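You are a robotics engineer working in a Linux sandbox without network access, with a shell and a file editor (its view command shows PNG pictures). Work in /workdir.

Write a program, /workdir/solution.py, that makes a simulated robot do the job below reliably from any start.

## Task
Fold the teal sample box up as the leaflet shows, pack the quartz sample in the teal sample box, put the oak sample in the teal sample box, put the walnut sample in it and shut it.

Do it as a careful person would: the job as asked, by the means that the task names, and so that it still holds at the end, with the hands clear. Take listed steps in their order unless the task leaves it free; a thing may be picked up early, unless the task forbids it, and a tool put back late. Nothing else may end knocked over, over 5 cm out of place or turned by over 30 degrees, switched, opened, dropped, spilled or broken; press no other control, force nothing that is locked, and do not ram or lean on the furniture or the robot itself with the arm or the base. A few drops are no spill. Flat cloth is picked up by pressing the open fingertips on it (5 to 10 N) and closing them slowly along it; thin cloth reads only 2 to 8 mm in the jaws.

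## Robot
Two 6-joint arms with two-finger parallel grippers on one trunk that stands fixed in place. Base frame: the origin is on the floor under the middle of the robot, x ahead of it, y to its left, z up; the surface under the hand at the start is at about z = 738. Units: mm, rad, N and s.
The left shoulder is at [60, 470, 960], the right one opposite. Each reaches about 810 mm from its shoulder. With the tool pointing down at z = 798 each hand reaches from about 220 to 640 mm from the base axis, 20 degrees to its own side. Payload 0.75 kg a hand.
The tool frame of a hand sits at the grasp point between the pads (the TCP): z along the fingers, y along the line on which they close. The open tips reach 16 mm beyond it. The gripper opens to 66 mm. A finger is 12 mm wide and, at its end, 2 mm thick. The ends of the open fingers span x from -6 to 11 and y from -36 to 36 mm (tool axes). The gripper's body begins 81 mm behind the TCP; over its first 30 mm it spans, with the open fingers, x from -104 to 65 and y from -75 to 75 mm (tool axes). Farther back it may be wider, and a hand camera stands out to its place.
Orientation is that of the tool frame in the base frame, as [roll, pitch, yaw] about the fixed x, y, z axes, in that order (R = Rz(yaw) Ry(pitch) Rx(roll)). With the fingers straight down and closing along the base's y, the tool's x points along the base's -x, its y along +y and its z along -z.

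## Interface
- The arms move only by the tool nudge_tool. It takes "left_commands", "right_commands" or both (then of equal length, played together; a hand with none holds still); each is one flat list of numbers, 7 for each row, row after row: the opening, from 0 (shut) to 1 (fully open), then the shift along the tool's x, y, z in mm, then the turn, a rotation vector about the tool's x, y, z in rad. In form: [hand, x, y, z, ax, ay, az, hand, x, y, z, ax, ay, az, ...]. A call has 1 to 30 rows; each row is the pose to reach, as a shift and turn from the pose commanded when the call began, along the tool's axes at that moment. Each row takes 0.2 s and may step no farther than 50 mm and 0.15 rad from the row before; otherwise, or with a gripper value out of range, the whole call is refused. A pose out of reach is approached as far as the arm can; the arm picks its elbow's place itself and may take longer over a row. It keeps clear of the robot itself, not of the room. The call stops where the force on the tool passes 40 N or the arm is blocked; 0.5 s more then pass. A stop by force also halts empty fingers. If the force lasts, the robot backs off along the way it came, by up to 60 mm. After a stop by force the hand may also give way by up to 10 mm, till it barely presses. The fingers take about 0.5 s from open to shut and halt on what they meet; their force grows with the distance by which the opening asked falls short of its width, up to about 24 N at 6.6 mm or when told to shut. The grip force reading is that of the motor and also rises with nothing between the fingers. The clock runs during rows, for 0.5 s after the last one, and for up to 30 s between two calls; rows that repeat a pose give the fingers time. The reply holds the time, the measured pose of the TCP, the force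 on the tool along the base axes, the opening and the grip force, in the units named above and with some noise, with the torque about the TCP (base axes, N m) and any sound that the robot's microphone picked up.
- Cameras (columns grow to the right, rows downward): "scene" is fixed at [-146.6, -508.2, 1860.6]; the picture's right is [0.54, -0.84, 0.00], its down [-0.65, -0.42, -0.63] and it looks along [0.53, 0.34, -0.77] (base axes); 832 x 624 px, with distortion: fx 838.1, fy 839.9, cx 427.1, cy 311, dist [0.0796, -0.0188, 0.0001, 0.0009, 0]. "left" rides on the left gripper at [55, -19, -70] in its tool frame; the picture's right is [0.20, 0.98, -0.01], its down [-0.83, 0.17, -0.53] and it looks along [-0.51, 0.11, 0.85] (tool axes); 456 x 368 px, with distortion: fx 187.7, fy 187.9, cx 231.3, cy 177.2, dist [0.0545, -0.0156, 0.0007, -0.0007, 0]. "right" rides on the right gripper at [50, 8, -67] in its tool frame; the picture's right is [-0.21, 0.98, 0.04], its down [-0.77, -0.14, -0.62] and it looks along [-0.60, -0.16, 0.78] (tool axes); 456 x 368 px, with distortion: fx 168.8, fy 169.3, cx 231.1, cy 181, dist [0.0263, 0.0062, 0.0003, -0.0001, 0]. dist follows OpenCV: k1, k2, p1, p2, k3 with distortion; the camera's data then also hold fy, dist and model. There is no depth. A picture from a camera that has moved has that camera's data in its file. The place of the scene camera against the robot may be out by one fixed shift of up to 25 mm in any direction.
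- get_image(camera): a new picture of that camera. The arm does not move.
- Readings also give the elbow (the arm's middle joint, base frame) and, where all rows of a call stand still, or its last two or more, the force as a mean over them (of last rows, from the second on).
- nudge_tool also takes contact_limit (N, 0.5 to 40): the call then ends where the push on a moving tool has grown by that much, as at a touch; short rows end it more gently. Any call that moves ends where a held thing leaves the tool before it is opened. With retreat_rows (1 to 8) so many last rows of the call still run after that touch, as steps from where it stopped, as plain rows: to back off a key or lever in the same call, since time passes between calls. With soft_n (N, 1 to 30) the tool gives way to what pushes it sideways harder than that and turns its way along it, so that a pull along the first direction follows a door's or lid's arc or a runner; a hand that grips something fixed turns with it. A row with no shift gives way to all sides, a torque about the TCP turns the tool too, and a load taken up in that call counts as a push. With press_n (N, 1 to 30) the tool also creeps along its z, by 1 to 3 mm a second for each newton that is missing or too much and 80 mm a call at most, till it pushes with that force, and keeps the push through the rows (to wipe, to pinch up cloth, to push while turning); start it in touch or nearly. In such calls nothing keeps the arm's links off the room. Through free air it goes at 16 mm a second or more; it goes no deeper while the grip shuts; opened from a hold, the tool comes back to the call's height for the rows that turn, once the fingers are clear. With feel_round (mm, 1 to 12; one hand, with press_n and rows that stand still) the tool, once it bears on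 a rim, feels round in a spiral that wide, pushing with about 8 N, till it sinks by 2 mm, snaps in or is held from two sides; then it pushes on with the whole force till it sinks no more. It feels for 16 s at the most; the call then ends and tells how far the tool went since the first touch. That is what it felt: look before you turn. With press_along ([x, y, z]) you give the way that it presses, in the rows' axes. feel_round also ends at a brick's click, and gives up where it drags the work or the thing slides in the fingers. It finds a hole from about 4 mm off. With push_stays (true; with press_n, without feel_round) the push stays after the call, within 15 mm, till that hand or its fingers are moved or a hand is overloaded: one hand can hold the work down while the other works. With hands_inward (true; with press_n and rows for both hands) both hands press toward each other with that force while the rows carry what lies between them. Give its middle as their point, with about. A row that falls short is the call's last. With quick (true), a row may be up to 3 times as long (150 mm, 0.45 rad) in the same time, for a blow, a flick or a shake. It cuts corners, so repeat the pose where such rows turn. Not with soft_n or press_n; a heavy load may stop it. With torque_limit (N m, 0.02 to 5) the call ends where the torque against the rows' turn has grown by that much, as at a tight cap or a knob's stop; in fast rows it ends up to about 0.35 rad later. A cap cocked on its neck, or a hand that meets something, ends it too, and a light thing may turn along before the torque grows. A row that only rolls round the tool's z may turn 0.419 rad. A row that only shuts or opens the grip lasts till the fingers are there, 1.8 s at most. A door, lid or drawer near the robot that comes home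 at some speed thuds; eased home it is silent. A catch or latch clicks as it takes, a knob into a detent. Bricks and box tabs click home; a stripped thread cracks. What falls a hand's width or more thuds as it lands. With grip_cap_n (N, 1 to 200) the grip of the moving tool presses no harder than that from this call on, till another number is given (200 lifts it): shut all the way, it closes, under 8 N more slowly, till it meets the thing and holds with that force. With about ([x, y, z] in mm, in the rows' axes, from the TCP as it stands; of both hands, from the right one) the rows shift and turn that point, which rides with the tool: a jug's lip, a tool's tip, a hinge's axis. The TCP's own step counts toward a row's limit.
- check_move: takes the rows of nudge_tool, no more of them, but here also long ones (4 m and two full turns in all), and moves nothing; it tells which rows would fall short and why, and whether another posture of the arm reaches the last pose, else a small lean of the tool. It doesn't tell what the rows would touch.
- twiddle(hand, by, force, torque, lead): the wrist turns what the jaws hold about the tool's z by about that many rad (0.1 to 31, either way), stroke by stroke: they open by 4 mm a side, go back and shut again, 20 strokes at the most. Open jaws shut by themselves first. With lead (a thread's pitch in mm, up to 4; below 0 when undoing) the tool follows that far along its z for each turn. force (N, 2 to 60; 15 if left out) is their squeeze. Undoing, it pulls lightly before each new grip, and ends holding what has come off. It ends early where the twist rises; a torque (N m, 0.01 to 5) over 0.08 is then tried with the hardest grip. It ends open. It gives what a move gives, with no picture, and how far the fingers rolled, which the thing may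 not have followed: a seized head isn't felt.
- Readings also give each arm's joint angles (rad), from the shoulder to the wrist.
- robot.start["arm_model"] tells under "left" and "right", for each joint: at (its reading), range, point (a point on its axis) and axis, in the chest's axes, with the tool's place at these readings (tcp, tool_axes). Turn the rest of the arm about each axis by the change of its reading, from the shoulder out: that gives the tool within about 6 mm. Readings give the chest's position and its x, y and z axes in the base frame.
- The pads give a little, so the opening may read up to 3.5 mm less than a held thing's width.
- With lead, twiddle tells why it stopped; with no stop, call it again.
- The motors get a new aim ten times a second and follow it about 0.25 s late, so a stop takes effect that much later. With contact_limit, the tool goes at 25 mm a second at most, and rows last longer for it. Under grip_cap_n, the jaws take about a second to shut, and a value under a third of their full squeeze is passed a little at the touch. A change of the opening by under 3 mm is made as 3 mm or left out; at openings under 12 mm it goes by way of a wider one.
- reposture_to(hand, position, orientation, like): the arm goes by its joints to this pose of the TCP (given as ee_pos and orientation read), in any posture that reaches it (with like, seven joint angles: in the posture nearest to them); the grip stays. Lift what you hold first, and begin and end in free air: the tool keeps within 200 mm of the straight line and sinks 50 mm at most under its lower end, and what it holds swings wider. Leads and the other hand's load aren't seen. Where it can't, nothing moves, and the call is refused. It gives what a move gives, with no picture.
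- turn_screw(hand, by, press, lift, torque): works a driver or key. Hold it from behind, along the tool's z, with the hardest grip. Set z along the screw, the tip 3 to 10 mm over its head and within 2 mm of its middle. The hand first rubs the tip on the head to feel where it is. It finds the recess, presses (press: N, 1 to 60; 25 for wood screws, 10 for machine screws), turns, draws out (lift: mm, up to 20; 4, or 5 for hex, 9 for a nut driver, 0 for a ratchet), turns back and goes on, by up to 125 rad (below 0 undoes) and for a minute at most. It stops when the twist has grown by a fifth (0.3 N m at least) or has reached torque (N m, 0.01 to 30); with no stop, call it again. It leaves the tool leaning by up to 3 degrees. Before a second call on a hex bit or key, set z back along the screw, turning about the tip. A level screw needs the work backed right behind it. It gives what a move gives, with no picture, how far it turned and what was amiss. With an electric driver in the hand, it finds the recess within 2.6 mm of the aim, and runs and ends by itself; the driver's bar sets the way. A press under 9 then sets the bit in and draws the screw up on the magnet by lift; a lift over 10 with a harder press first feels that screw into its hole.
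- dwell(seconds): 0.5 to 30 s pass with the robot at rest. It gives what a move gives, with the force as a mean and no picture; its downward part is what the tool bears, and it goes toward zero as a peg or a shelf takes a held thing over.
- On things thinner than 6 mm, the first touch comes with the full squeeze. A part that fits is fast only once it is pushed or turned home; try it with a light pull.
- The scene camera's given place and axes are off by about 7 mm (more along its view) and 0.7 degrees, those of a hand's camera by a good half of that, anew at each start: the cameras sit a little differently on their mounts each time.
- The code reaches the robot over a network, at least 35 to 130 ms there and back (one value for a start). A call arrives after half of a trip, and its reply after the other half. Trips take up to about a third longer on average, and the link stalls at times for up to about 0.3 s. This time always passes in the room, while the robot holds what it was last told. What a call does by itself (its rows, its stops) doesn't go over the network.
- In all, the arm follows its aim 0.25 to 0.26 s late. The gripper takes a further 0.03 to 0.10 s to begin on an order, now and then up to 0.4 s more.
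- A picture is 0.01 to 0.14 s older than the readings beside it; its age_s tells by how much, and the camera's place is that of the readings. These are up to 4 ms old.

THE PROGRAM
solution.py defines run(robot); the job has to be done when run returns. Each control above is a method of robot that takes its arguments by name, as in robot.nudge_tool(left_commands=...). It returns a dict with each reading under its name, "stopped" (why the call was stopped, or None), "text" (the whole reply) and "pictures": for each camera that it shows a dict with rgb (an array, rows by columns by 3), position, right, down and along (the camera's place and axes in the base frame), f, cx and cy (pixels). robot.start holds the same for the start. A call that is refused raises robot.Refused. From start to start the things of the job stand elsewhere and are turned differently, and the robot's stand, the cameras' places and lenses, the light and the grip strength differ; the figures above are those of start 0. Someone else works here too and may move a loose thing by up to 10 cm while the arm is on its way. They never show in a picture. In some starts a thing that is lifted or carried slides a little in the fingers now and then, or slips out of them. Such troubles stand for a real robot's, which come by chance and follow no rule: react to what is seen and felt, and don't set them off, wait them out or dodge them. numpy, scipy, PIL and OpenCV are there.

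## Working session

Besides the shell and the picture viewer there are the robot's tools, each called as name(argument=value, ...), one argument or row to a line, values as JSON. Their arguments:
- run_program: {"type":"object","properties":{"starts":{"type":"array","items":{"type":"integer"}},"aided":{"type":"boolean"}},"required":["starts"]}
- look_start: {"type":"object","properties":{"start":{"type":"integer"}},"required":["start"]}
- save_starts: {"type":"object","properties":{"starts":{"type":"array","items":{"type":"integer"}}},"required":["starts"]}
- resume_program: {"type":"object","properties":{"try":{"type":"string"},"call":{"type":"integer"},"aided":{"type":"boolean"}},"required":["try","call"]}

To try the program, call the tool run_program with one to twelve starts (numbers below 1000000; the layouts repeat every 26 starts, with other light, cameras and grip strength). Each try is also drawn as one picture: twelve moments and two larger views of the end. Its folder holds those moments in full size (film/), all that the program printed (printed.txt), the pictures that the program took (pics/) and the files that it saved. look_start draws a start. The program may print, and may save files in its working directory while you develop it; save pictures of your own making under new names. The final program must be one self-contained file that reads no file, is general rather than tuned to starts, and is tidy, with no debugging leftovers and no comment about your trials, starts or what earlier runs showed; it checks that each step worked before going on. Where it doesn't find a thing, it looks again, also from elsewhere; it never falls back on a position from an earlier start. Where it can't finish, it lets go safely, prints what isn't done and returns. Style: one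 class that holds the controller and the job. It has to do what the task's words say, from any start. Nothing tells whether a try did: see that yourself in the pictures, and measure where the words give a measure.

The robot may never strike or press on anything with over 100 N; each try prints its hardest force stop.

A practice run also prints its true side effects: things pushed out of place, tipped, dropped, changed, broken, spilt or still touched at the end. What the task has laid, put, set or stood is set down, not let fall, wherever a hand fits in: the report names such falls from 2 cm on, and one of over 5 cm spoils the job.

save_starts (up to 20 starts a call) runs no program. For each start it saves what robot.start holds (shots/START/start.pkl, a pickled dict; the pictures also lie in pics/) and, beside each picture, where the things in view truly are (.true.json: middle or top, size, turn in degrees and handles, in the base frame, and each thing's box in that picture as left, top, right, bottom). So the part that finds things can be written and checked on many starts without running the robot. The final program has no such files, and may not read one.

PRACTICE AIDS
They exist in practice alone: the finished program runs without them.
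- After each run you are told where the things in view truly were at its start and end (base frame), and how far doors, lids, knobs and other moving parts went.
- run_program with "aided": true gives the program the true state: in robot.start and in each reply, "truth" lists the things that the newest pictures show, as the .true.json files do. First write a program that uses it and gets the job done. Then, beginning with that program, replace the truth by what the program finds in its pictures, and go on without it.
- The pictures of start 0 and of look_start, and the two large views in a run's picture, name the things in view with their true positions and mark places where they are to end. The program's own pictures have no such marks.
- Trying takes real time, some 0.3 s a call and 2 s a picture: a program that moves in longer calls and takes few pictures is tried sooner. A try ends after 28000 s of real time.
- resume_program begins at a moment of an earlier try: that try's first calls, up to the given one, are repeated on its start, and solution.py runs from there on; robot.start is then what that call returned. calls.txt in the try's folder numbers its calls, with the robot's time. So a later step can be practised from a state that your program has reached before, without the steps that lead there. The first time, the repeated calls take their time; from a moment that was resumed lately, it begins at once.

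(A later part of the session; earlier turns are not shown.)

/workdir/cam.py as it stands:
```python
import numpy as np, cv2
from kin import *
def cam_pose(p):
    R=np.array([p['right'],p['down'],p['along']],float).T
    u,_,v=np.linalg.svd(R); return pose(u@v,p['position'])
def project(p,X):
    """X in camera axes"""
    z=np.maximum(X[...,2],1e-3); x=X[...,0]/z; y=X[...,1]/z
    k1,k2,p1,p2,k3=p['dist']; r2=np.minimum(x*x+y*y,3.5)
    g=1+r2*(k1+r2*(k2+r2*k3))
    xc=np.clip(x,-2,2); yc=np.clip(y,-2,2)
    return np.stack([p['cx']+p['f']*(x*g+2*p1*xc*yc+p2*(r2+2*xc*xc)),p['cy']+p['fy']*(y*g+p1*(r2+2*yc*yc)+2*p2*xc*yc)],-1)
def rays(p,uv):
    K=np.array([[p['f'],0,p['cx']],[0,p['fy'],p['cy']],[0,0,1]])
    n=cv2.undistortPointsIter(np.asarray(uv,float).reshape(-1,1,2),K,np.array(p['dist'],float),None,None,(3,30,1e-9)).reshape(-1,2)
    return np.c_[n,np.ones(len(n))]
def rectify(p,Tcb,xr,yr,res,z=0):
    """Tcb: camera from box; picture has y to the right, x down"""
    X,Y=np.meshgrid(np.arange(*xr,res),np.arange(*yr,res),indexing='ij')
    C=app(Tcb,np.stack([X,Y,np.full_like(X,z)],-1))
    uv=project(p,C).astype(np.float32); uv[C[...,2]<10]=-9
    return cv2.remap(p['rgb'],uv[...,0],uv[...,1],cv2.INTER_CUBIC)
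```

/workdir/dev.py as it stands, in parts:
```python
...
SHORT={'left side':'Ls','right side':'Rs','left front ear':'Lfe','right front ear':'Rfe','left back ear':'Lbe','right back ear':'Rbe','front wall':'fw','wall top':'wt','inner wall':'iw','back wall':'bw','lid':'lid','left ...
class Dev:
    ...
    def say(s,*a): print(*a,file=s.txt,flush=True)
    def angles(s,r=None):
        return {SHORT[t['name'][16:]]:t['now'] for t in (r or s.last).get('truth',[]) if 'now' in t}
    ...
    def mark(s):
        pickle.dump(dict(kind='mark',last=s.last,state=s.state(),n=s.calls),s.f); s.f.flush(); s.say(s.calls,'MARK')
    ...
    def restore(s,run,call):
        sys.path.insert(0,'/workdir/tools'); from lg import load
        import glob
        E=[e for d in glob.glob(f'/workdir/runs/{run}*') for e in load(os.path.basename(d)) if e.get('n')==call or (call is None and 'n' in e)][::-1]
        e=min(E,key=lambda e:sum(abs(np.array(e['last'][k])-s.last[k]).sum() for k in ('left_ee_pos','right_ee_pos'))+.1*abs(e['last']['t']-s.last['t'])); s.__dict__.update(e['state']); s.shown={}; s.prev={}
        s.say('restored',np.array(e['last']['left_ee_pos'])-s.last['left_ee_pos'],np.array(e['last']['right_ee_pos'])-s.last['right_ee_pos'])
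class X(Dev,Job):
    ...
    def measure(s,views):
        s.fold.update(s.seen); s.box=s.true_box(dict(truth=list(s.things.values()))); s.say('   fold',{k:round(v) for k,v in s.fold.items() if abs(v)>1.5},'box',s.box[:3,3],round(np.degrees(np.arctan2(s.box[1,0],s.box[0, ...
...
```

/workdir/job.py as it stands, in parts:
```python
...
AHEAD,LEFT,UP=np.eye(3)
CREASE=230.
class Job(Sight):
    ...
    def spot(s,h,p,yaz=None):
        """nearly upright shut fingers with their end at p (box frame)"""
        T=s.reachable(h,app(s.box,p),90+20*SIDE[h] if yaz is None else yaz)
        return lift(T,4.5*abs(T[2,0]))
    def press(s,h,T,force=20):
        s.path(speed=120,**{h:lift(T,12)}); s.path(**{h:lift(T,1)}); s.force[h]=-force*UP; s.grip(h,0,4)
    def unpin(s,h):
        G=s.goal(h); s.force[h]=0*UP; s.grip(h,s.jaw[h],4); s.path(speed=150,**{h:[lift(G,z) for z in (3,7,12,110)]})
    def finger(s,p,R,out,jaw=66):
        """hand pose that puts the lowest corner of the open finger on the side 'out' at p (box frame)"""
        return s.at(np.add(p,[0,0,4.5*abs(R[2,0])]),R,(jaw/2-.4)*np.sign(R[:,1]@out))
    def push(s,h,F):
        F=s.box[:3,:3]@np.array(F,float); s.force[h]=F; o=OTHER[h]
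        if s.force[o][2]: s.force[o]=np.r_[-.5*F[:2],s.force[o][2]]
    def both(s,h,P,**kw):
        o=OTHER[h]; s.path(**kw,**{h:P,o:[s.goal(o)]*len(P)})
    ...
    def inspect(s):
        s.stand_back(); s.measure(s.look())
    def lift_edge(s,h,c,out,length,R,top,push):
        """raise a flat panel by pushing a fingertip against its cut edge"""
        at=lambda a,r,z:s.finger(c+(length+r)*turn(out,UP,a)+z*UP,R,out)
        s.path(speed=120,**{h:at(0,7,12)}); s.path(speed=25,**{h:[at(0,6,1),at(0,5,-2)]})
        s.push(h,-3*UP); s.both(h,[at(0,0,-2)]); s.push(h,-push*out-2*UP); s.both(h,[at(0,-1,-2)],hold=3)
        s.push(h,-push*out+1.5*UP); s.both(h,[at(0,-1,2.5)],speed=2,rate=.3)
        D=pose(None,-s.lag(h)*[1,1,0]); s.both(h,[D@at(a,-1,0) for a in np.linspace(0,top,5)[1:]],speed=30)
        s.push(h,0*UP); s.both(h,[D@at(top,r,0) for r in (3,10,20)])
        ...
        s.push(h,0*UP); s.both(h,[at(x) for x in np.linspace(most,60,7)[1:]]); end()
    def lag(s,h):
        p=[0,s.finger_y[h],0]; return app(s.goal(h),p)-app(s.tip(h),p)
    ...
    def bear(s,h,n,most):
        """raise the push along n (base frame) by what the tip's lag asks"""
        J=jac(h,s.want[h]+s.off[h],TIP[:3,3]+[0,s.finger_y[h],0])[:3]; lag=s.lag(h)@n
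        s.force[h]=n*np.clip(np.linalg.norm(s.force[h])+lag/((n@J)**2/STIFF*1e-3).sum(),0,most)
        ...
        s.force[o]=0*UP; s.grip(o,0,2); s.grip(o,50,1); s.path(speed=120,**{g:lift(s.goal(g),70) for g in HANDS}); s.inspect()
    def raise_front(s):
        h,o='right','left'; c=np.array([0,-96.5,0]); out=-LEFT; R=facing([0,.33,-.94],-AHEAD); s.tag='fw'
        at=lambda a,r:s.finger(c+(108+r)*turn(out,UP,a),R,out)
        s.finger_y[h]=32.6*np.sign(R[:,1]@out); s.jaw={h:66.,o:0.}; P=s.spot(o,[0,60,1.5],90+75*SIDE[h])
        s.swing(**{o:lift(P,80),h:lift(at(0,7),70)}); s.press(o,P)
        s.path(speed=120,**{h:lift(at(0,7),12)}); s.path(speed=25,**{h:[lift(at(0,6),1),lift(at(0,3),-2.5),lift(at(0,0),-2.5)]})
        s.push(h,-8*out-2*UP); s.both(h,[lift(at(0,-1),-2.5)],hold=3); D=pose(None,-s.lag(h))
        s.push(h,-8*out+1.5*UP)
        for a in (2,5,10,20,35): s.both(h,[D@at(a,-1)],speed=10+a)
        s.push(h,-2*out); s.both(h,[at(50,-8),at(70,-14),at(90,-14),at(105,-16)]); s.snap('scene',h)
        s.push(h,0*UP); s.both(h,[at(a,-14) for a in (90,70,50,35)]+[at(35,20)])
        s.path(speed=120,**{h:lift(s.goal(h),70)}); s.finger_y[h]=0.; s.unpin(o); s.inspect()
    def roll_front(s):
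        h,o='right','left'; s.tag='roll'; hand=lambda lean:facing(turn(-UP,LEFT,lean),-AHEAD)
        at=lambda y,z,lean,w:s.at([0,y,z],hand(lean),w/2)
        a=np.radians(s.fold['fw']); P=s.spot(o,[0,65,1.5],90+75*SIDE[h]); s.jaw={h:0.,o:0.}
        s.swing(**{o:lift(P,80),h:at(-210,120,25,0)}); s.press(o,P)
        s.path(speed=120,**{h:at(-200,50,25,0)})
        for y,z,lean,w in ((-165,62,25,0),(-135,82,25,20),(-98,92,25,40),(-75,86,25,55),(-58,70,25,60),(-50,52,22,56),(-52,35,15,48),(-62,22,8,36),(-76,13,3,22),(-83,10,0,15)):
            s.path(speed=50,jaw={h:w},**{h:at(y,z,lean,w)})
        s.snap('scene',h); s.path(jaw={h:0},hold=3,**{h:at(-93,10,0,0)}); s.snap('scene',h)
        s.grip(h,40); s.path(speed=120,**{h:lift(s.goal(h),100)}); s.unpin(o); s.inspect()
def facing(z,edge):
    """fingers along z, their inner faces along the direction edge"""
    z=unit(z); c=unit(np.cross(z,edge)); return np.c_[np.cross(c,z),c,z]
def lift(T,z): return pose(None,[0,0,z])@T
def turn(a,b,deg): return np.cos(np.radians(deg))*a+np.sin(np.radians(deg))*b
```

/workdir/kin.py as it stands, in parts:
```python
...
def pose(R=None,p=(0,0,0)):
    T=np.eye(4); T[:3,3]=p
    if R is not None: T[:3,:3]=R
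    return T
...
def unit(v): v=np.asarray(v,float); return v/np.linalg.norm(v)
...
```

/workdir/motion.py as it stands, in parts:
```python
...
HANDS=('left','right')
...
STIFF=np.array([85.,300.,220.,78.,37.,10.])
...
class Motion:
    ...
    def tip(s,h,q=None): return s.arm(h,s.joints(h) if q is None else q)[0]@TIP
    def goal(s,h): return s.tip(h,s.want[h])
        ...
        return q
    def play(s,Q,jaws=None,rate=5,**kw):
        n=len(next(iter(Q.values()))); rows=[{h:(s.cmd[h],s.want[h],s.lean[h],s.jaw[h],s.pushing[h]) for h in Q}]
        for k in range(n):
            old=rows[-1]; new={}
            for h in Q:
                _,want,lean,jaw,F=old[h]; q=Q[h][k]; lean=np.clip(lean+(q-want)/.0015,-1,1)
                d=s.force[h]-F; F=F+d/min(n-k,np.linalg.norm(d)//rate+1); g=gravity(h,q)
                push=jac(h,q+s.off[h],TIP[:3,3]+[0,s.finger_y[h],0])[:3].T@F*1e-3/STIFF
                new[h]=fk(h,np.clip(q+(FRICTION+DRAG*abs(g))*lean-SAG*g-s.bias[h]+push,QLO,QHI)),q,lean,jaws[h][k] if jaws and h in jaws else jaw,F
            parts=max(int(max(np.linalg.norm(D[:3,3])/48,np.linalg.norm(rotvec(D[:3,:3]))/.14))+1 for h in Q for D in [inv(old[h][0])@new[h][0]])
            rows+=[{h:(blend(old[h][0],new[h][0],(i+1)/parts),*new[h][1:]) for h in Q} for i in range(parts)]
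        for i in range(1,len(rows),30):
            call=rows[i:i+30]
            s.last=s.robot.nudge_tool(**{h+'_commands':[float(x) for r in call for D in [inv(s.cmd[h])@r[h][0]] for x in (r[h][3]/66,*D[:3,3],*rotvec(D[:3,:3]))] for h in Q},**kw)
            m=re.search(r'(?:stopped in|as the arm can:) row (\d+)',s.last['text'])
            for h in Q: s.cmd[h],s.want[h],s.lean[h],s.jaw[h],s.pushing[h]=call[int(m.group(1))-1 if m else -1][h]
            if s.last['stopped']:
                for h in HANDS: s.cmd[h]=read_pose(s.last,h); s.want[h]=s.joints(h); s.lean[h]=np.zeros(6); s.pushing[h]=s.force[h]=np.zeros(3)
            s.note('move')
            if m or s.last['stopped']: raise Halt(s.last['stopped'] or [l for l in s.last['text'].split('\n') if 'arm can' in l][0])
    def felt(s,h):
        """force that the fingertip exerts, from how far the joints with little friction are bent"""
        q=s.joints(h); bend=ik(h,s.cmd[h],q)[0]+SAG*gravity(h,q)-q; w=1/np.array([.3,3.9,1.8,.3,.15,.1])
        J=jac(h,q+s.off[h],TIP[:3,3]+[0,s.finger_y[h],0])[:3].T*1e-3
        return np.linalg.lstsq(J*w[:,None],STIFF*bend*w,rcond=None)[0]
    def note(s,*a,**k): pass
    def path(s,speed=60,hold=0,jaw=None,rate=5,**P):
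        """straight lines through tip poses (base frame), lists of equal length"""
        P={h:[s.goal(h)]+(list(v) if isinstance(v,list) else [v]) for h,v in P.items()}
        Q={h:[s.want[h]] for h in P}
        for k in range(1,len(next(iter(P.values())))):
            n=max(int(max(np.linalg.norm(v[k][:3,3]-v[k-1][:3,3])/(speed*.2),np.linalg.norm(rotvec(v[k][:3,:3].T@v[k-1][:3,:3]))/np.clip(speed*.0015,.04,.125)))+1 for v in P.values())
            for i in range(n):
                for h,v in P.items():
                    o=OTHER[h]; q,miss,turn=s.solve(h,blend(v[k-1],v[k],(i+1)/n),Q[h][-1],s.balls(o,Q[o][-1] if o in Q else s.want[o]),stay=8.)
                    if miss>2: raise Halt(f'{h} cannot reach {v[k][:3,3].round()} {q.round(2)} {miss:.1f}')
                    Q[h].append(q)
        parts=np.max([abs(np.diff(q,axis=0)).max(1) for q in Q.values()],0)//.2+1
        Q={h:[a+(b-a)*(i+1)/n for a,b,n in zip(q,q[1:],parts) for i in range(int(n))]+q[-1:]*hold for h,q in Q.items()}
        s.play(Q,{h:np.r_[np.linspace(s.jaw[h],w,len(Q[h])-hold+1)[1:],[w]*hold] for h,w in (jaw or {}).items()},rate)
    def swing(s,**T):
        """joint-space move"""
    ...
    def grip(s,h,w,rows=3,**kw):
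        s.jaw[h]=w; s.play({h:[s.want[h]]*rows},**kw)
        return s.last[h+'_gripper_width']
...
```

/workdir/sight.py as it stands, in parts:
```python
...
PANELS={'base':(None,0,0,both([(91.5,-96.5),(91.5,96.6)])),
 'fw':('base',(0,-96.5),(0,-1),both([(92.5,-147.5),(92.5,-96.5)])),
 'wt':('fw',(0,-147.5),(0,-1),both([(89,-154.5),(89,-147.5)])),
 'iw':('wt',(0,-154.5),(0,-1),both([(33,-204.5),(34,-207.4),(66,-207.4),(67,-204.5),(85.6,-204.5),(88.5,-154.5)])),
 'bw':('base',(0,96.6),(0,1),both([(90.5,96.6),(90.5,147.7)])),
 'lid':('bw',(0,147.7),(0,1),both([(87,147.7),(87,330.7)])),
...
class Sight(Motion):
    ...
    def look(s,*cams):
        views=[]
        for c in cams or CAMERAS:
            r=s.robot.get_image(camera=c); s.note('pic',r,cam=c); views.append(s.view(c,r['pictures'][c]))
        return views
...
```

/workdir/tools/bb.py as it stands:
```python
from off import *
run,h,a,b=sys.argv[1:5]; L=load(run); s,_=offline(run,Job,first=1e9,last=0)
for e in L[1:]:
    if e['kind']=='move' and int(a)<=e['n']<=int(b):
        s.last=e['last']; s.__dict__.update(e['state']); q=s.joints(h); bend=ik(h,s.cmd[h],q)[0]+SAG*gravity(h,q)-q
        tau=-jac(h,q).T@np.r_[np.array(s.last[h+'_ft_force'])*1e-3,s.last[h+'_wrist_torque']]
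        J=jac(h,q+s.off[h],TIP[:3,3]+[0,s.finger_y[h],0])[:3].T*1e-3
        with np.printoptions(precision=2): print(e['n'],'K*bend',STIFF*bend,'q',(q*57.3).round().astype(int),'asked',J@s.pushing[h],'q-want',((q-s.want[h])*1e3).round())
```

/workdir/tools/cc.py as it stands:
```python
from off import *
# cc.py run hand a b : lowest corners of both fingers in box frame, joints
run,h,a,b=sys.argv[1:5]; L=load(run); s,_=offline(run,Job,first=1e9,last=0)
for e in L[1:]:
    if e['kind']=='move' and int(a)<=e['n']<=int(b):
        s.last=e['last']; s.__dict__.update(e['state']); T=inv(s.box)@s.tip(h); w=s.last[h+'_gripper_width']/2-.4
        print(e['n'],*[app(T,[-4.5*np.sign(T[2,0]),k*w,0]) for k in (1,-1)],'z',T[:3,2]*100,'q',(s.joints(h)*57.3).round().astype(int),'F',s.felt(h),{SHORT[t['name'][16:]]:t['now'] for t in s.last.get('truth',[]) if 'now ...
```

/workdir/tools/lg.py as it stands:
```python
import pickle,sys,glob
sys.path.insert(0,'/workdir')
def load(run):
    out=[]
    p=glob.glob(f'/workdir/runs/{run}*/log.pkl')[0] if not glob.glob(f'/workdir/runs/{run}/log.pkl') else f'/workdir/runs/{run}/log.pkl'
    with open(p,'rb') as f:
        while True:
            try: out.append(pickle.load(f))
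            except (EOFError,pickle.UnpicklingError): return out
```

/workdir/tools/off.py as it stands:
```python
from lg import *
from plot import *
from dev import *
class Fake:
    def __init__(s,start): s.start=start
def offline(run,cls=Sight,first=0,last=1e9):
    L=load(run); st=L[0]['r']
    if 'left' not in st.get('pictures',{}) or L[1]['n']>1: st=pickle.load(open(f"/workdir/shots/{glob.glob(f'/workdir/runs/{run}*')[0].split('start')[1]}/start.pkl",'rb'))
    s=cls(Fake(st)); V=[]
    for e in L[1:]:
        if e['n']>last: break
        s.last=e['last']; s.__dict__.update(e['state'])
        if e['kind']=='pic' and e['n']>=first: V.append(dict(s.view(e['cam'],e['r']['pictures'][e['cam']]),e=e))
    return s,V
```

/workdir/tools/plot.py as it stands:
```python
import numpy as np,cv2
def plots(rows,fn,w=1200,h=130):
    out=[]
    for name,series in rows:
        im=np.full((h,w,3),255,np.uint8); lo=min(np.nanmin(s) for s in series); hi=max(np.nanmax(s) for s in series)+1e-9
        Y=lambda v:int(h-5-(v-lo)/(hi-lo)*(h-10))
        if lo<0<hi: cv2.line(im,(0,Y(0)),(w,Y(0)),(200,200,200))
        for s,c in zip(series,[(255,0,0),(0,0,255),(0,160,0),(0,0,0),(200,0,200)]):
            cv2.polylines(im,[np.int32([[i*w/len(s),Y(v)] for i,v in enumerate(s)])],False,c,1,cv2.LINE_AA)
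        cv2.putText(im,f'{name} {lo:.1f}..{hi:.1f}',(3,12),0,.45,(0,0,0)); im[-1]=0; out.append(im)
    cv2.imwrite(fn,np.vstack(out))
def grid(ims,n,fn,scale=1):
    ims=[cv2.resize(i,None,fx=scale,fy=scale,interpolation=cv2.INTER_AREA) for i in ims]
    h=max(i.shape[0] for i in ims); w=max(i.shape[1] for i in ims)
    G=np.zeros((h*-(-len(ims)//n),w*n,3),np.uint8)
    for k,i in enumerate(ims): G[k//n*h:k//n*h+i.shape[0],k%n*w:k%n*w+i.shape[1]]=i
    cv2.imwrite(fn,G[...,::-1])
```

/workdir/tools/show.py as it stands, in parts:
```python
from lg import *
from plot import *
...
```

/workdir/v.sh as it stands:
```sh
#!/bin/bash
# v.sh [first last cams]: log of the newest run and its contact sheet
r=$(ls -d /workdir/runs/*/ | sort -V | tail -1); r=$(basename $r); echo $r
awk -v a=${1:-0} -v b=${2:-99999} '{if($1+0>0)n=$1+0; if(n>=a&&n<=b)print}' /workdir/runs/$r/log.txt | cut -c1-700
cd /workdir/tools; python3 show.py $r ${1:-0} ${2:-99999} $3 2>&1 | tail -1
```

```bash
cd /workdir && ./v.sh | grep -v fold
```

```text
044_start19
restored [ 0.2  0.1 -0.4] [0.2 0.  0.1]
62 6 90 moved [0.6 9.7] bend [40.8 22.6 -2.6  7.1 -9.7  3. ] read [ 10.5   7.8 -15.1] lever [387. -25. -57. 145. -30.   4.] [  0. 391. 190.   0.  -6.   0.]
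68 6 120 moved [-10.  19.] bend [27.6 -5.2 15.6 -0.9 -8.7 10.2] read [-6.7  3.1 -1.4] lever [341.  79. 177. 126.  86.   3.] [  0. 371. 182.  -1.  -5.  -0.]
74 6 150 moved [-23.   12.8] bend [11.6 -1.5  7.9  3.2 -2.1  5.5] read [-7.2  1.3  2.6] lever [187. 176. 387.  69. 183.   2.] [  0. 352. 172.  -0.  -4.  -0.]
80 6 180 moved [-26.1   0.2] bend [ 3.4 -5.  15.3  0.6 -5.   3.7] read [-8.9  0.3  2. ] lever [  1. 210. 459.  -0. 216.  -0.] [  0. 347. 170.  -0.  -4.  -0.]
86 6 210 moved [-21.3 -12.6] bend [-9.9 -5.8 15.5 -5.5 -5.4  6.9] read [-7.7 -1.5  0.7] lever [-196.  176.  381.  -72.  180.   -2.] [  0. 354. 173.   0.  -4.  -0.]
92 6 240 moved [-13.4 -22.9] bend [-14.5  -3.1  10.1  -2.7  -7.2  -2.8] read [-7.8 -1.6  2.3] lever [-334.   89.  192. -124.   92.   -3.] [  0. 369. 180.   0.  -5.   0.]
98 6 270 moved [ 1.2 -8.3] bend [-36.7  22.1  -1.3 -15.7  -9.    7.4] read [ 8.5 -6.9 -9.9] lever [-382.  -38.  -93. -142.  -49.   -4.] [  0. 391. 191.  -1.  -6.  -0.]
104 14 90 moved [0.  0.2] bend [ 78.4  34.8   0.5  16.6 -14.5   6. ] read [ 12.3  13.9 -21.9] lever [ 379.  -64. -107.  143.  -50.    4.] [  0. 388. 189.   1.  -8.   0.]
110 14 120 moved [-11.2  20.5] bend [46.3  4.8 20.8  5.  -8.7  9.2] read [-5.6  7.  -7. ] lever [335.  91. 194. 124.  92.   3.] [  0. 371. 181.  -0.  -5.   0.]
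116 14 150 moved [-20.4  12.5] bend [28.   4.3 22.1 -2.4  2.  15.5] read [-10.8   4.5  -5.2] lever [198. 173. 380.  71. 180.   2.] [  0. 356. 175.  -1.  -2.  -0.]
122 14 180 moved [-25.7  -0. ] bend [ 1.6  6.6 16.5  0.3  3.5  6.7] read [-9.8 -0.  -2.5] lever [ -1. 210. 460.  -1. 216.  -0.] [  0. 348. 171.  -0.  -3.  -0.]
128 14 210 moved [-22.8 -13.2] bend [-20.9   6.5  16.5  -2.4   3.8  -7.1] read [-9.3 -4.4 -3.4] lever [-191.  178.  386.  -69.  182.   -2.] [  0. 354. 174.   0.  -3.   0.]
134 14 240 moved [-11.6 -21.3] bend [-40.    5.7  19.5  -9.4  -4.5 -10.8] read [-6.8 -7.2 -5.9] lever [-337.   88.  189. -124.   90.   -4.] [  0. 371. 182.  -0.  -4.  -0.]
140 14 270 moved [ 0.5 -1.1] bend [-79.   33.8   1.8 -22.  -15.1   3.4] read [ 12.7 -14.5 -23. ] lever [-345.  -32. -165. -130.  -98.   -4.] [  0. 389. 189.  -2.  -8.  -0.]
ZeroDivisionError: float division by zero
```

```bash
cd /workdir
sed -i 's/^STIFF=.*/STIFF=np.array([70.,300.,310.,88.,150.,10.])/; s/w=1\/np.array(\[.3,3.9,1.8,.3,.15,.1\])/w=1\/np.array([.25,3.9,2.3,.35,1.,.06])/' motion.py
cat > solution.py <<'E'
import sys; sys.path.insert(0,'/workdir')
from dev import *
@guarded
def run(s):
    s.restore('034',68); s.quiet=1; s.fold={n:0. for n in PANELS}; s.finger_y={h:0. for h in HANDS}; s.measure(s.look('scene'))
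    h,o='right','left'; out=AHEAD; c=np.array([91.5,-70,0])
    s.jaw={h:66.,o:0.}; P=s.spot(o,[-50,-40,1.5],90+75*SIDE[h]); was=0
    for k,lean,side in ((-1,14,43),(-1,5,43),(-1,14,35),(-1,8,35)):
        R=rx(np.radians(side))@facing(turn(-UP,-out,lean),k*LEFT); s.finger_y[h]=32.6*np.sign(R[:,1]@out)
        at=lambda a,r,z=0:s.finger(c+(51+r)*turn(out,UP,a)+z*UP,R,out)
        if not was: s.swing(**{o:lift(P,80),h:at(0,7,70)}); s.press(o,P)
        was=k
        rep=f'k {k} lean {lean} side {side}:'
        for n in range(3):
            try: s.path(speed=120,**{h:at(0,7,12)})
            except Halt as e: rep+=str(e); break
            s.measure(s.look('scene',h)); s.path(speed=25,**{h:[at(0,6,1),at(0,3,-2),at(0,0,-2)]})
            s.push(h,-11*out-2*UP); s.both(h,[at(0,-1,-2)],hold=2); D=pose(None,-s.lag(h)*[0,0,1]); z0=app(s.tip(h),[0,s.finger_y[h],0])[2]
            rep+=' |'
            for a,p in ((2,11),(6,11),(6,9),(6,7),(6,5.5),(6,4),(6,3)):
                s.push(h,-p*out+1.5*UP); s.both(h,[D@at(a,-1,-2)],speed=10); b=s.angles().get('Rs',0)
                slip=app(s.tip(h),[0,s.finger_y[h],0])[2]-z0-np.sin(np.radians(b))*51
                if slip>3 or s.lag(h)[0]>14: rep+=' X'; break
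                rep+=' %.0f/%.1f,%.0f'%(b,-s.felt(h)[0],s.felt(h)[1])
            s.push(h,0*UP); s.both(h,[at(a,15,0)])
        s.say(s.calls,rep)
E
```

```text
(no output)
```

resume_program(
  try="034_start1",
  call=68,
  aided=true,
)

```text
start 1: the program ran to its end; ended at 203 s after 123 calls; force stops 0; side effects: sample box is still touched; picture: runs/045_start1/film.png
truly, at the start (base frame, mm): teal sample box middle [433.0, 4.0, 744.0], turned 10.0 degrees; quartz sample middle [353.0, -285.0, 752.0], turned 177.0 degrees; teal sample box inside top [433.0, 6.0, 745.0], turned 10.0 degrees; oak sample middle [490.0, -388.0, 752.0], turned 115.0 degrees; walnut sample middle [369.0, -420.0, 752.0], turned -111.0 degrees; teal sample box left side middle [317.0, -16.0, 744.0], turned to 0.0 degrees (shut 90.0, open 0.0); teal sample box left back ear middle [296.0, 104.0, 744.0], turned to 0.0 degrees (shut 90.0, open 0.0); teal sample box back wall middle [412.0, 125.0, 744.0], turned to -0.0 degrees (shut 90.0, open 0.0); teal sample box left front ear middle [339.0, -137.0, 744.0], turned to -0.0 degrees (shut 90.0, open 0.0); teal sample box front wall middle [454.0, -116.0, 744.0], turned to -0.0 degrees (shut 90.0, open 0.0); teal sample box right side middle [548.0, 25.0, 744.0], turned to 0.0 degrees (shut 90.0, open 0.0); teal sample box wall top middle [459.0, -145.0, 744.0], turned to -0.0 degrees (shut 90.0, open 0.0); teal sample box right back ear middle [527.0, 144.0, 744.0], turned to 0.0 degrees (shut 90.0, open 0.0); teal sample box left lid wing middle [285.0, 225.0, 744.0], turned to 0.0 degrees (shut 90.0, open 0.0); teal sample box lid middle [391.0, 240.0, 744.0], turned to 0.0 degrees (shut 90.0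, open 0.0); teal sample box inner wall middle [464.0, -173.0, 744.0], turned to 0.0 degrees (shut 90.0, open 0.0)
truly, at the end (base frame, mm): teal sample box middle [417.0, -6.0, 744.0], turned 1.0 degrees; quartz sample middle [353.0, -285.0, 752.0], turned 177.0 degrees; teal sample box inside top [417.0, -4.0, 745.0], turned 1.0 degrees; oak sample middle [490.0, -388.0, 752.0], turned 115.0 degrees; walnut sample middle [369.0, -420.0, 752.0], turned -111.0 degrees; teal sample box right front ear middle [537.0, -126.0, 744.0], turned to 0.2 degrees (shut 90.0, open 0.0); teal sample box left side middle [300.0, -8.0, 744.0], turned to 0.0 degrees (shut 90.0, open 0.0); teal sample box right side middle [534.0, -3.0, 744.0], turned to -0.0 degrees (shut 90.0, open 0.0); teal sample box front wall middle [420.0, -128.0, 744.0], turned to 0.0 degrees (shut 90.0, open 0.0); teal sample box left front ear middle [303.0, -131.0, 744.0], turned to 0.0 degrees (shut 90.0, open 0.0); teal sample box wall top middle [420.0, -157.0, 744.0], turned to 0.1 degrees (shut 90.0, open 0.0); teal sample box inner wall middle [421.0, -185.0, 744.0], turned to -0.0 degrees (shut 90.0, open 0.0); teal sample box back wall middle [415.0, 116.0, 744.0], turned to 0.0 degrees (shut 90.0, open 0.0); teal sample box left back ear middle [298.0, 113.0, 744.0], turned to 0.0 degrees (shut 90.0, open 0.0); teal sample box right back ear middle [532.0, 118.0, 744.0], turned to 0.1 degrees (shut 90.0, open 0.0); leaflet middle [798.0, 42.0, 875.0], turned -85.0 degrees
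truly, parts that move: teal sample box left side turns from 90 (shut) to 0 (open) degrees: 0 at the start, 0 to 0 on the way, 0 at the end; teal sample box left back ear turns from 90 (shut) to 0 (open) degrees: 0 at the start, 0 to 0 on the way, 0 at the end; teal sample box back wall turns from 90 (shut) to 0 (open) degrees: -0 at the start, -0 to -0 on the way, 0 at the end; teal sample box left front ear turns from 90 (shut) to 0 (open) degrees: -0 at the start, -0 to -0 on the way, 0 at the end; teal sample box front wall turns from 90 (shut) to 0 (open) degrees: -0 at the start, -0 to -0 on the way, 0 at the end; teal sample box right side turns from 90 (shut) to 0 (open) degrees: 0 at the start, 0 to 8.3 on the way, -0 at the end; teal sample box wall top turns from 90 (shut) to 0 (open) degrees: -0 at the start, -0 to 0.1 on the way, 0.1 at the end; teal sample box right back ear turns from 90 (shut) to 0 (open) degrees: 0 at the start, 0 to 0.1 on the way, 0.1 at the end
```

```bash
cd /workdir && ./v.sh | grep -v fold; cd tools; python3 cc.py 045 right 76 84 Rs; python3 bb.py 045 right 76 84
```

```text
045_start1
restored [-0.2 -0.3  0.1] [0.  0.2 0. ]
102 k -1 lean 14 side 43: | -0/3.1,3 X | -0/6.0,1 X | 1/8.9,1 4/10.1,-0 4/7.3,1 4/4.6,1 2/9.4,-4 4/2.8,0 3/3.4,-1
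129 k -1 lean 5 side 43: | 2/9.5,1 6/12.0,-1 8/8.9,-0 8/7.7,-1 8/6.3,-1 8/5.9,-2 8/4.7,-2 | X | X
158 k -1 lean 14 side 35: | 0/14.7,-4 X | -0/14.6,-4 X | 0/12.4,-2 2/17.2,-6 5/9.4,-1 4/9.1,-2 4/6.0,-1 2/7.0,-3 4/3.0,-0
191 k -1 lean 8 side 35: | 3/10.5,0 8/14.5,-3 8/12.2,-3 8/9.6,-2 8/6.9,-1 7/4.1,-0 7/3.0,-0 | 2/8.3,2 5/10.8,0 6/8.5,0 6/5.8,1 6/5.6,-0 6/3.4,0 6/7.7,-4 | X
77 [ 83.2 -81.3   8. ] [147.6 -73.4   0.8] z [-16.3  68.  -71.5] q [ 26  67  46  48  68 -93] F [-5.7 -3.6 -0.8] {'Rs': 0.1}
78 [ 80.6 -82.5   8.7] [144.8 -74.2   0.8] z [-17.5  68.1 -71.1] q [ 26  67  47  49  69 -93] F [-13.1  -0.8  -8.1] {'Rs': 0.1}
79 [ 68.9 -72.8  13.2] [132.6 -62.3   3.9] z [-21.4  66.7 -71.4] q [ 27  67  45  48  71 -92] F [-3.1  3.2 -4.3] {'Rs': -0.0}
80 [ 58.3 -64.5  14.2] [121.5 -52.6   3.8] z [-24.1  65.9 -71.3] q [ 28  67  45  48  72 -91] F [-2.6  0.3 -1. ] {'Rs': -0.0}
81 [ 94.7 -81.1  11.2] [159.4 -75.7   5. ] z [-12.7  67.8 -72.4] q [ 26  67  45  47  67 -91] F [ 4.6  3.8 -2.9] {'Rs': -0.0}
82 [ 85.9 -82.4  15.9] [150.1 -74.7   7.7] z [-17.2  67.2 -72. ] q [ 26  67  44  47  70 -91] F [-3.4 -2.9  3.4] {'Rs': -0.0}
77 K*bend [ 0.44  4.73  5.08 -0.4   1.42  0.1 ] q [ 26  67  46  48  68 -93] asked [0. 0. 0. 0. 0. 0.] q-want [ -4.   2.  -9.   7.  -6. -12.]
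78 K*bend [ 4.84  8.89  6.47 -1.02  2.92  0.23] q [ 26  67  47  49  69 -93] asked [ 4.27  3.42  3.46 -0.22  2.39  0.08] q-want [ -6.  -0.  -3.  11.  -0. -17.]
79 K*bend [2.8  4.99 4.26 0.15 0.56 0.02] q [ 27  67  45  48  71 -92] asked [4.4  1.16 2.22 0.31 2.4  0.  ] q-want [ 20.   5. -13.  -1.  16.   1.]
80 K*bend [ 1.19  4.65  1.08 -0.03  0.9   0.  ] q [ 28  67  45  48  72 -91] asked [4.5  1.15 2.19 0.35 2.39 0.  ] q-want [42.  6. -3.  2. 13.  3.]
81 K*bend [ 0.12  3.4   1.01  0.2  -0.78 -0.06] q [ 26  67  45  47  67 -91] asked [0. 0. 0. 0. 0. 0.] q-want [ -4.   7. -10.  -4.   2.   8.]
82 K*bend [-0.1   2.84 -0.94  0.29  0.98  0.02] q [ 26  67  44  47  70 -91] asked [0. 0. 0. 0. 0. 0.] q-want [-1.  8. -4. -5. -3.  0.]
```

```bash
cd /workdir/tools; cat > pk.py <<'E'
from off import *
run,h,name=sys.argv[1:4]; L=load(run); s,_=offline(run,Job,first=1e9,last=0); M=[e for e in L[1:] if e['kind']=='move']
for i,e in enumerate(M):
    if e['state']['pushing'][h][2]<-1 and np.linalg.norm(e['state']['pushing'][h])>5:
        out=str(e['n'])
        for f in M[i-1:i+2]:
            s.last=f['last']; s.__dict__.update(f['state']); T=inv(s.box)@s.tip(h)
            out+=' %s %s %s'%(app(T,[-4.5*np.sign(T[2,0]),s.finger_y[h],0]),s.felt(h).round().astype(int),[t['now'] for t in s.last.get('truth',[]) if 'now' in t and SHORT[t['name'][16:]]==name])
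        print(out)
E
python3 pk.py 045 right Rs
```

```text
78 [147.6 -73.4   0.8] [-6 -4 -1] [0.1] [144.8 -74.2   0.8] [-13  -1  -8] [0.1] [132.6 -62.3   3.9] [-3  3 -4] [-0.0]
86 [148.3 -73.7   0.8] [-8 -5 -3] [-0.0] [144.7 -74.8   0.9] [-13   0 -10] [-0.0] [133.1 -62.9   3.7] [-6  1 -4] [-0.0]
94 [148.7 -72.8   0.7] [-8 -5 -3] [-0.0] [144.1 -74.    0.8] [ -8   3 -12] [-0.0] [141.4 -72.5   1.8] [-9  1 -1] [0.9]
107 [145.5 -72.8   0.6] [3 3 2] [1.3] [141.6 -72.1   0.5] [-10   0   1] [1.3] [141.3 -71.9   1.5] [-10   1   4] [2.4]
120 [145.2 -73.5   0.3] [-1  0  2] [0.1] [141.  -72.9   0.5] [-15  -3   2] [0.1] [110.9 -37.8   3.5] [-3 -4  3] [-0.0]
127 [143.6 -72.9   0.6] [0 0 4] [-0.0] [141.2 -72.    0.4] [-12  -2   1] [-0.0] [116.1 -44.5   3.1] [-3 -2  1] [-0.0]
134 [146.2 -74.3   0.6] [-1  0 -4] [0.0] [143.3 -74.7   0.8] [ -8   3 -10] [0.0] [141.7 -69.9   2.7] [-15  -4   3] [0.0]
142 [147.9 -73.6   0.5] [-2 -1 -4] [-0.0] [145.8 -74.4   0.6] [-14  -1  -8] [-0.0] [141.6 -71.    2. ] [-15  -4   2] [-0.0]
150 [148.3 -73.4   0.6] [-6 -4 -3] [0.0] [144.5 -74.4   0.6] [-11   1 -10] [0.0] [141.6 -73.1   0.7] [-12  -2   3] [0.0]
163 [147.5 -74.6   0.5] [-3 -1  1] [0.9] [141.8 -72.9   0.7] [-12  -1   1] [0.9] [141.4 -72.8   2.5] [-10   0   3] [3.2]
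176 [145.  -74.8   0.4] [-3 -2  2] [0.3] [141.7 -73.3   0.6] [-10   0  -1] [0.3] [141.7 -73.3   1.9] [-8  2  2] [1.8]
189 [146.2 -73.4   0.5] [-1  0  1] [0.3] [141.4 -71.5   0.6] [-14  -3   3] [0.3] [115.4 -42.4   3.4] [-5 -5  7] [-0.0]
```

```bash
cd /workdir && python3 - <<'E'
t=open('motion.py').read()
t=t.replace("def play(s,Q,jaws=None,rate=5,**kw):","def play(s,Q,jaws=None,rate=5,gentle=False,**kw):")
t=t.replace("lean=np.clip(lean+(q-want)/.0015,-1,1)","lean=np.clip(lean+(np.clip((q-want)/.0003,-.17,.17) if gentle else (q-want)/.0015),-1,1)")
t=t.replace("def path(s,speed=60,hold=0,jaw=None,rate=5,**P):","def path(s,speed=60,hold=0,jaw=None,rate=5,gentle=False,**P):").replace("for h,w in (jaw or {}).items()},rate)","for h,w in (jaw or {}).items()},rate,gentle)")
open('motion.py','w').write(t)
E
cat > solution.py <<'E'
import sys; sys.path.insert(0,'/workdir')
from dev import *
@guarded
def run(s):
    s.restore('034',68); s.quiet=1; s.fold={n:0. for n in PANELS}; s.finger_y={h:0. for h in HANDS}; s.measure(s.look('scene'))
    h,o='right','left'; out=AHEAD; c=np.array([91.5,-70,0])
    s.jaw={h:66.,o:0.}; P=s.spot(o,[-50,-40,1.5],90+75*SIDE[h]); was=0
    for lean,side,roll,push in ((12,40,0,10),(12,40,15,10),(14,40,30,10),(14,40,30,15),(12,40,15,15),(12,40,15,7),(12,40,0,7)):
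        R=rx(np.radians(side))@facing(turn(-UP,-out,lean),-LEFT); R=min([R@rz(k*np.radians(roll)) for k in (1,-1)],key=lambda R:R[:,0]@out); s.finger_y[h]=32.6*np.sign(R[:,1]@out)
        at=lambda a,r,z=0:s.finger(c+(51+r)*turn(out,UP,a)+z*UP,R,out)
        if not was: s.swing(**{o:lift(P,80),h:at(0,7,70)}); s.press(o,P)
        was=1
        rep=f'lean {lean} side {side} roll {roll} push {push}:'
        for n in range(4):
            s.path(speed=120,**{h:at(0,7,12)})
            s.measure(s.look('scene')); s.path(speed=25,**{h:[at(0,6,1),at(0,4,-2),at(0,-1,-2)]})
            s.push(h,-push*out); s.both(h,[at(0,-1,-2)],hold=2); z0=app(s.tip(h),[0,s.finger_y[h],0])[2]; z=-2-s.lag(h)[2]; x0=s.lag(h)[0]
            s.push(h,-push*out+1.5*UP); s.both(h,[at(0,-1,z+1)],speed=(z+3)/2.4,gentle=True,rate=.13)
            rep+=' | %.1f %.1f z%.1f'%(x0,s.lag(h)[0],app(s.tip(h),[0,s.finger_y[h],0])[2]-z0)
            for a,p in ((7,push),(7,5),(7,2)):
                s.push(h,-p*out+2.5*UP); s.both(h,[at(a,-1,z)],speed=10); b=s.angles().get('Rs',0)
                slip=app(s.tip(h),[0,s.finger_y[h],0])[2]-z0-np.sin(np.radians(b))*51
                if slip>3 or s.lag(h)[0]>14: rep+=' X'; break
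                rep+=' %.0f(%.1f)'%(b,slip)
            s.push(h,0*UP); s.both(h,[at(a,15,z)])
        s.say(s.calls,rep)
E
```

```text
(no output)
```

resume_program(
  try="034_start1",
  call=68,
  aided=true,
)

```text
start 1: the program ran to its end; ended at 416 s after 253 calls; force stops 0; side effects: sample box is still touched; picture: runs/046_start1/film.png
truly, at the start (base frame, mm): teal sample box middle [433.0, 4.0, 744.0], turned 10.0 degrees; quartz sample middle [353.0, -285.0, 752.0], turned 177.0 degrees; teal sample box inside top [433.0, 6.0, 745.0], turned 10.0 degrees; oak sample middle [490.0, -388.0, 752.0], turned 115.0 degrees; walnut sample middle [369.0, -420.0, 752.0], turned -111.0 degrees; teal sample box left side middle [317.0, -16.0, 744.0], turned to 0.0 degrees (shut 90.0, open 0.0); teal sample box left back ear middle [296.0, 104.0, 744.0], turned to 0.0 degrees (shut 90.0, open 0.0); teal sample box back wall middle [412.0, 125.0, 744.0], turned to -0.0 degrees (shut 90.0, open 0.0); teal sample box left front ear middle [339.0, -137.0, 744.0], turned to -0.0 degrees (shut 90.0, open 0.0); teal sample box front wall middle [454.0, -116.0, 744.0], turned to -0.0 degrees (shut 90.0, open 0.0); teal sample box right side middle [548.0, 25.0, 744.0], turned to 0.0 degrees (shut 90.0, open 0.0); teal sample box wall top middle [459.0, -145.0, 744.0], turned to -0.0 degrees (shut 90.0, open 0.0); teal sample box right back ear middle [527.0, 144.0, 744.0], turned to 0.0 degrees (shut 90.0, open 0.0); teal sample box left lid wing middle [285.0, 225.0, 744.0], turned to 0.0 degrees (shut 90.0, open 0.0); teal sample box lid middle [391.0, 240.0, 744.0], turned to 0.0 degrees (shut 90.0, open 0.0); teal sample box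 inner wall middle [464.0, -173.0, 744.0], turned to 0.0 degrees (shut 90.0, open 0.0)
truly, at the end (base frame, mm): teal sample box middle [417.0, -7.0, 744.0], turned 0.0 degrees; quartz sample middle [353.0, -285.0, 752.0], turned 177.0 degrees; teal sample box inside top [417.0, -6.0, 745.0], turned 0.0 degrees; oak sample middle [490.0, -388.0, 752.0], turned 115.0 degrees; walnut sample middle [369.0, -420.0, 752.0], turned -111.0 degrees; teal sample box right front ear middle [534.0, -130.0, 744.0], turned to 0.0 degrees (shut 90.0, open 0.0); teal sample box left side middle [300.0, -7.0, 744.0], turned to 0.0 degrees (shut 90.0, open 0.0); teal sample box right side middle [534.0, -8.0, 744.0], turned to -0.0 degrees (shut 90.0, open 0.0); teal sample box front wall middle [417.0, -130.0, 744.0], turned to -0.0 degrees (shut 90.0, open 0.0); teal sample box left front ear middle [300.0, -129.0, 744.0], turned to 0.0 degrees (shut 90.0, open 0.0); teal sample box wall top middle [416.0, -158.0, 744.0], turned to 0.1 degrees (shut 90.0, open 0.0); teal sample box inner wall middle [416.0, -187.0, 744.0], turned to -0.0 degrees (shut 90.0, open 0.0); teal sample box back wall middle [417.0, 115.0, 744.0], turned to 0.0 degrees (shut 90.0, open 0.0); teal sample box left back ear middle [300.0, 115.0, 744.0], turned to 0.0 degrees (shut 90.0, open 0.0); teal sample box right back ear middle [534.0, 114.0, 744.0], turned to 0.0 degrees (shut 90.0, open 0.0); teal sample box lid middle [418.0, 232.0, 744.0], turned to -0.0 degrees (shut 90.0, open 0.0)
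truly, parts that move: teal sample box left side turns from 90 (shut) to 0 (open) degrees: 0 at the start, 0 to 0 on the way, 0 at the end; teal sample box left back ear turns from 90 (shut) to 0 (open) degrees: 0 at the start, 0 to 0 on the way, 0 at the end; teal sample box back wall turns from 90 (shut) to 0 (open) degrees: -0 at the start, -0 to -0 on the way, 0 at the end; teal sample box left front ear turns from 90 (shut) to 0 (open) degrees: -0 at the start, -0 to -0 on the way, 0 at the end; teal sample box front wall turns from 90 (shut) to 0 (open) degrees: -0 at the start, -0 to -0 on the way, -0 at the end; teal sample box right side turns from 90 (shut) to 0 (open) degrees: 0 at the start, 0 to 8.3 on the way, -0 at the end; teal sample box wall top turns from 90 (shut) to 0 (open) degrees: -0 at the start, -0 to 0.1 on the way, 0.1 at the end; teal sample box right back ear turns from 90 (shut) to 0 (open) degrees: 0 at the start, 0 to 0 on the way, 0 at the end
```

```bash
cd /workdir && ./v.sh | grep -v fold
```

```text
046_start1
restored [-0.2 -0.3  0.1] [0.  0.2 0. ]
108 lean 12 side 40 roll 0 push 10: | -4.1 -0.0 z0.1 5(-0.0) 5(0.2) X | -2.5 0.0 z0.2 4(-0.7) X | -3.8 0.1 z0.3 4(-0.8) 7(0.0) X | -3.9 -0.5 z0.5 1(-0.2) 5(-0.2) X
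144 lean 12 side 40 roll 15 push 10: | -1.8 -1.6 z0.6 4(-0.5) 5(-0.6) 6(-0.4) | -3.4 -1.5 z1.1 6(-1.0) 6(-0.9) X | -2.3 -1.7 z0.9 6(-0.4) 7(-0.4) 7(-0.4) | -1.6 -1.7 z2.2 6(-0.3) 8(-0.5) X
180 lean 14 side 40 roll 30 push 10: | -2.9 -2.7 z1.6 7(-0.6) 8(-0.6) 8(-0.5) | -3.4 -2.6 z0.2 8(-0.3) 7(-0.3) 6(-0.3) | -4.3 -2.6 z0.0 4(-0.8) 6(-0.6) 6(-0.7) | -4.9 -2.3 z0.5 8(-0.5) 7(-0.5) 7(-0.4)
216 lean 14 side 40 roll 30 push 15: | -2.8 -2.5 z-0.1 6(-0.8) 7(-0.7) 7(-0.7) | -2.9 -2.5 z-0.1 4(-0.5) 6(-0.5) 5(-0.6) | -3.4 -2.7 z-0.2 8(-0.7) 7(-0.7) 6(-0.9) | -2.9 -2.5 z0.8 5(-0.5) 5(-0.6) 5(-0.6)
252 lean 12 side 40 roll 15 push 15: | -3.3 -1.0 z0.3 6(-0.7) 6(-0.9) 6(-0.8) | -1.4 -1.1 z0.9 4(-0.4) 4(-0.5) 5(-0.5) | -1.8 -1.2 z-0.0 7(-0.7) 6(-0.8) 5(-1.0) | -1.7 -1.1 z-0.1 5(-0.7) 5(-0.9) 6(0.4)
287 lean 12 side 40 roll 15 push 7: | -4.5 -1.3 z0.5 8(-0.8) X | -5.5 -1.6 z2.6 5(-0.7) 6(-0.5) X | -2.2 -1.6 z2.4 6(-0.4) 8(-0.4) 8(-0.3) | -4.9 -1.6 z2.6 4(-0.2) 4(-0.5) 5(-0.2)
321 lean 12 side 40 roll 0 push 7: | -0.6 -0.2 z-0.1 8(-0.7) 8(-0.7) 8(-0.6) | -3.6 -0.5 z1.7 7(-0.2) 7(-0.1) X | -5.4 -0.5 z2.2 8(-0.4) 8(0.3) X | -4.2 4.2 z3.2 X
```

```bash
cd /workdir
python3 - <<'E'
t=open('job.py').read()
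a=t.index("    def lift_edge"); b=t.index("    def lag(")
t=t[:a]+'''    def lift_edge(s,h,c,out,length,R):
        """raise a flat panel by pushing a fingertip's corner against its cut edge; tells whether the corner held"""
        way=lambda a:turn(out,UP,a); at=lambda a,r,z:s.finger(c+(length+r)*way(a)+z*UP,R,out); bend=CREASE/length
        s.path(speed=120,**{h:at(0,7,12)}); s.path(speed=25,**{h:[at(0,6,1),at(0,4,-3),at(0,-1,-3)]})
        s.push(h,-(7+bend)*out); s.both(h,[at(0,-1,-3)],hold=2); z=-3-s.lag(h)[2]
        s.push(h,-(7+bend)*out+1.5*UP); s.both(h,[at(0,-1,z+1)],speed=max(z+4,1)/2.4,gentle=True,rate=.13); held=0
        for a in (10,22,36):
            s.push(h,-2.4*bend*way(a)+bend*way(a+90)); s.both(h,[at(a,0,z)],speed=length*.4,rate=1)
            if s.lag(h)@s.box[:3,:3]@out>8+length/25: break
            held=a
        s.push(h,0*UP); s.both(h,[at(a,r,z) for r in (3,10,20)])
        return held>20
    def fold_flat(s,name,h,along,z0,z1,pin,most):
        """fold a panel that lies on the table up and far over, so that it stays upright"""
        _,c,out,P=PANELS[name]; out=np.array([*out,0.]); edge=abs(np.cross(out,UP)); c=np.array([*c,0.])+along*edge; o=OTHER[h]
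        length=108 if name=='fw' else (np.array(P)@out[:2]).max()-c@out; way=lambda a:turn(out,UP,a); s.tag=name; bend=CREASE/length
        low=-edge*np.sign(edge@z0); hand=lambda a:facing(unit(z0)+min(a/80,1)*(unit(z1)-unit(z0)),low)
        def at(a,extra=0):
            R=hand(a); d=unit(unit(edge*(R[:,2]@edge)-R[:,2])+.07*out); E=c+length*way(a)-1.5*way(a+90)
            return s.finger(E+extra*out-(d*min(12,(E[2]+1)/d[2]) if d@way(a+90)>0 else 12*way(a)),R,out)
        s.finger_y[h]=32.6*np.sign(hand(0)[:,1]@out); s.jaw={h:66.,o:0.}; P=s.pin_pose(o,pin); s.swing(**{o:lift(P,80),h:lift(at(s.fold[name],8),70)}); s.press(o,P)
        if s.fold[name]>6 or any(s.lift_edge(h,c,out,length,facing(z0,low-.45*out)) for k in range(2)):
            a=max(s.fold[name],6); s.path(speed=120,**{h:lift(at(a,10),12)}); s.path(speed=30,**{h:[at(a,10),at(a,-2)]})
            s.push(h,-4*out); s.both(h,[at(a,-2)],hold=1)
            for b in (a+25,90,.5*(90+most),most):
                s.push(h,bend*way(b+80)-3*out*(b<70)); s.both(h,[at(x,-2*(b<70)) for x in np.linspace(a,b,5)[1:]]); a=b
            for k in range(3*(most>140)):
                s.bear(h,s.box[:3,:3]@way(a+90),16); s.grip(h,66,5)
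            s.push(h,0*UP); s.both(h,[at(x) for x in np.linspace(most,.4*most,7)[1:]])
        s.path(speed=120,**{h:lift(s.goal(h),70)}); s.finger_y[h]=0.; s.unpin(o); s.inspect()
    def pin_pose(s,h,p):
        return s.at([*p,3],facing([.1,.35*SIDE[h],-1],[0,SIDE[h],0]))
'''+t[b:]
a=t.index("    def raise_front"); b=t.index("    def roll_front(")
t=t[:a]+t[b:]
t=t.replace("P=s.spot(o,[0,65,1.5],90+75*SIDE[h])","P=s.pin_pose(o,(0,50))")
open('job.py','w').write(t)
E
cat > solution.py <<'E'
import sys; sys.path.insert(0,'/workdir')
from dev import *
@guarded
def run(s):
    s.restore('038',259); s.quiet=2
    for k in range(2):
        if s.fold['fw']<20: s.fold_flat('fw','right',0,(.15,.25,-.95),(0,.3,-.95),(0,50),110); s.mark()
    s.quiet=0
    if s.fold['fw']>20: s.roll_front(); s.mark()
E
```

```text
(no output)
```

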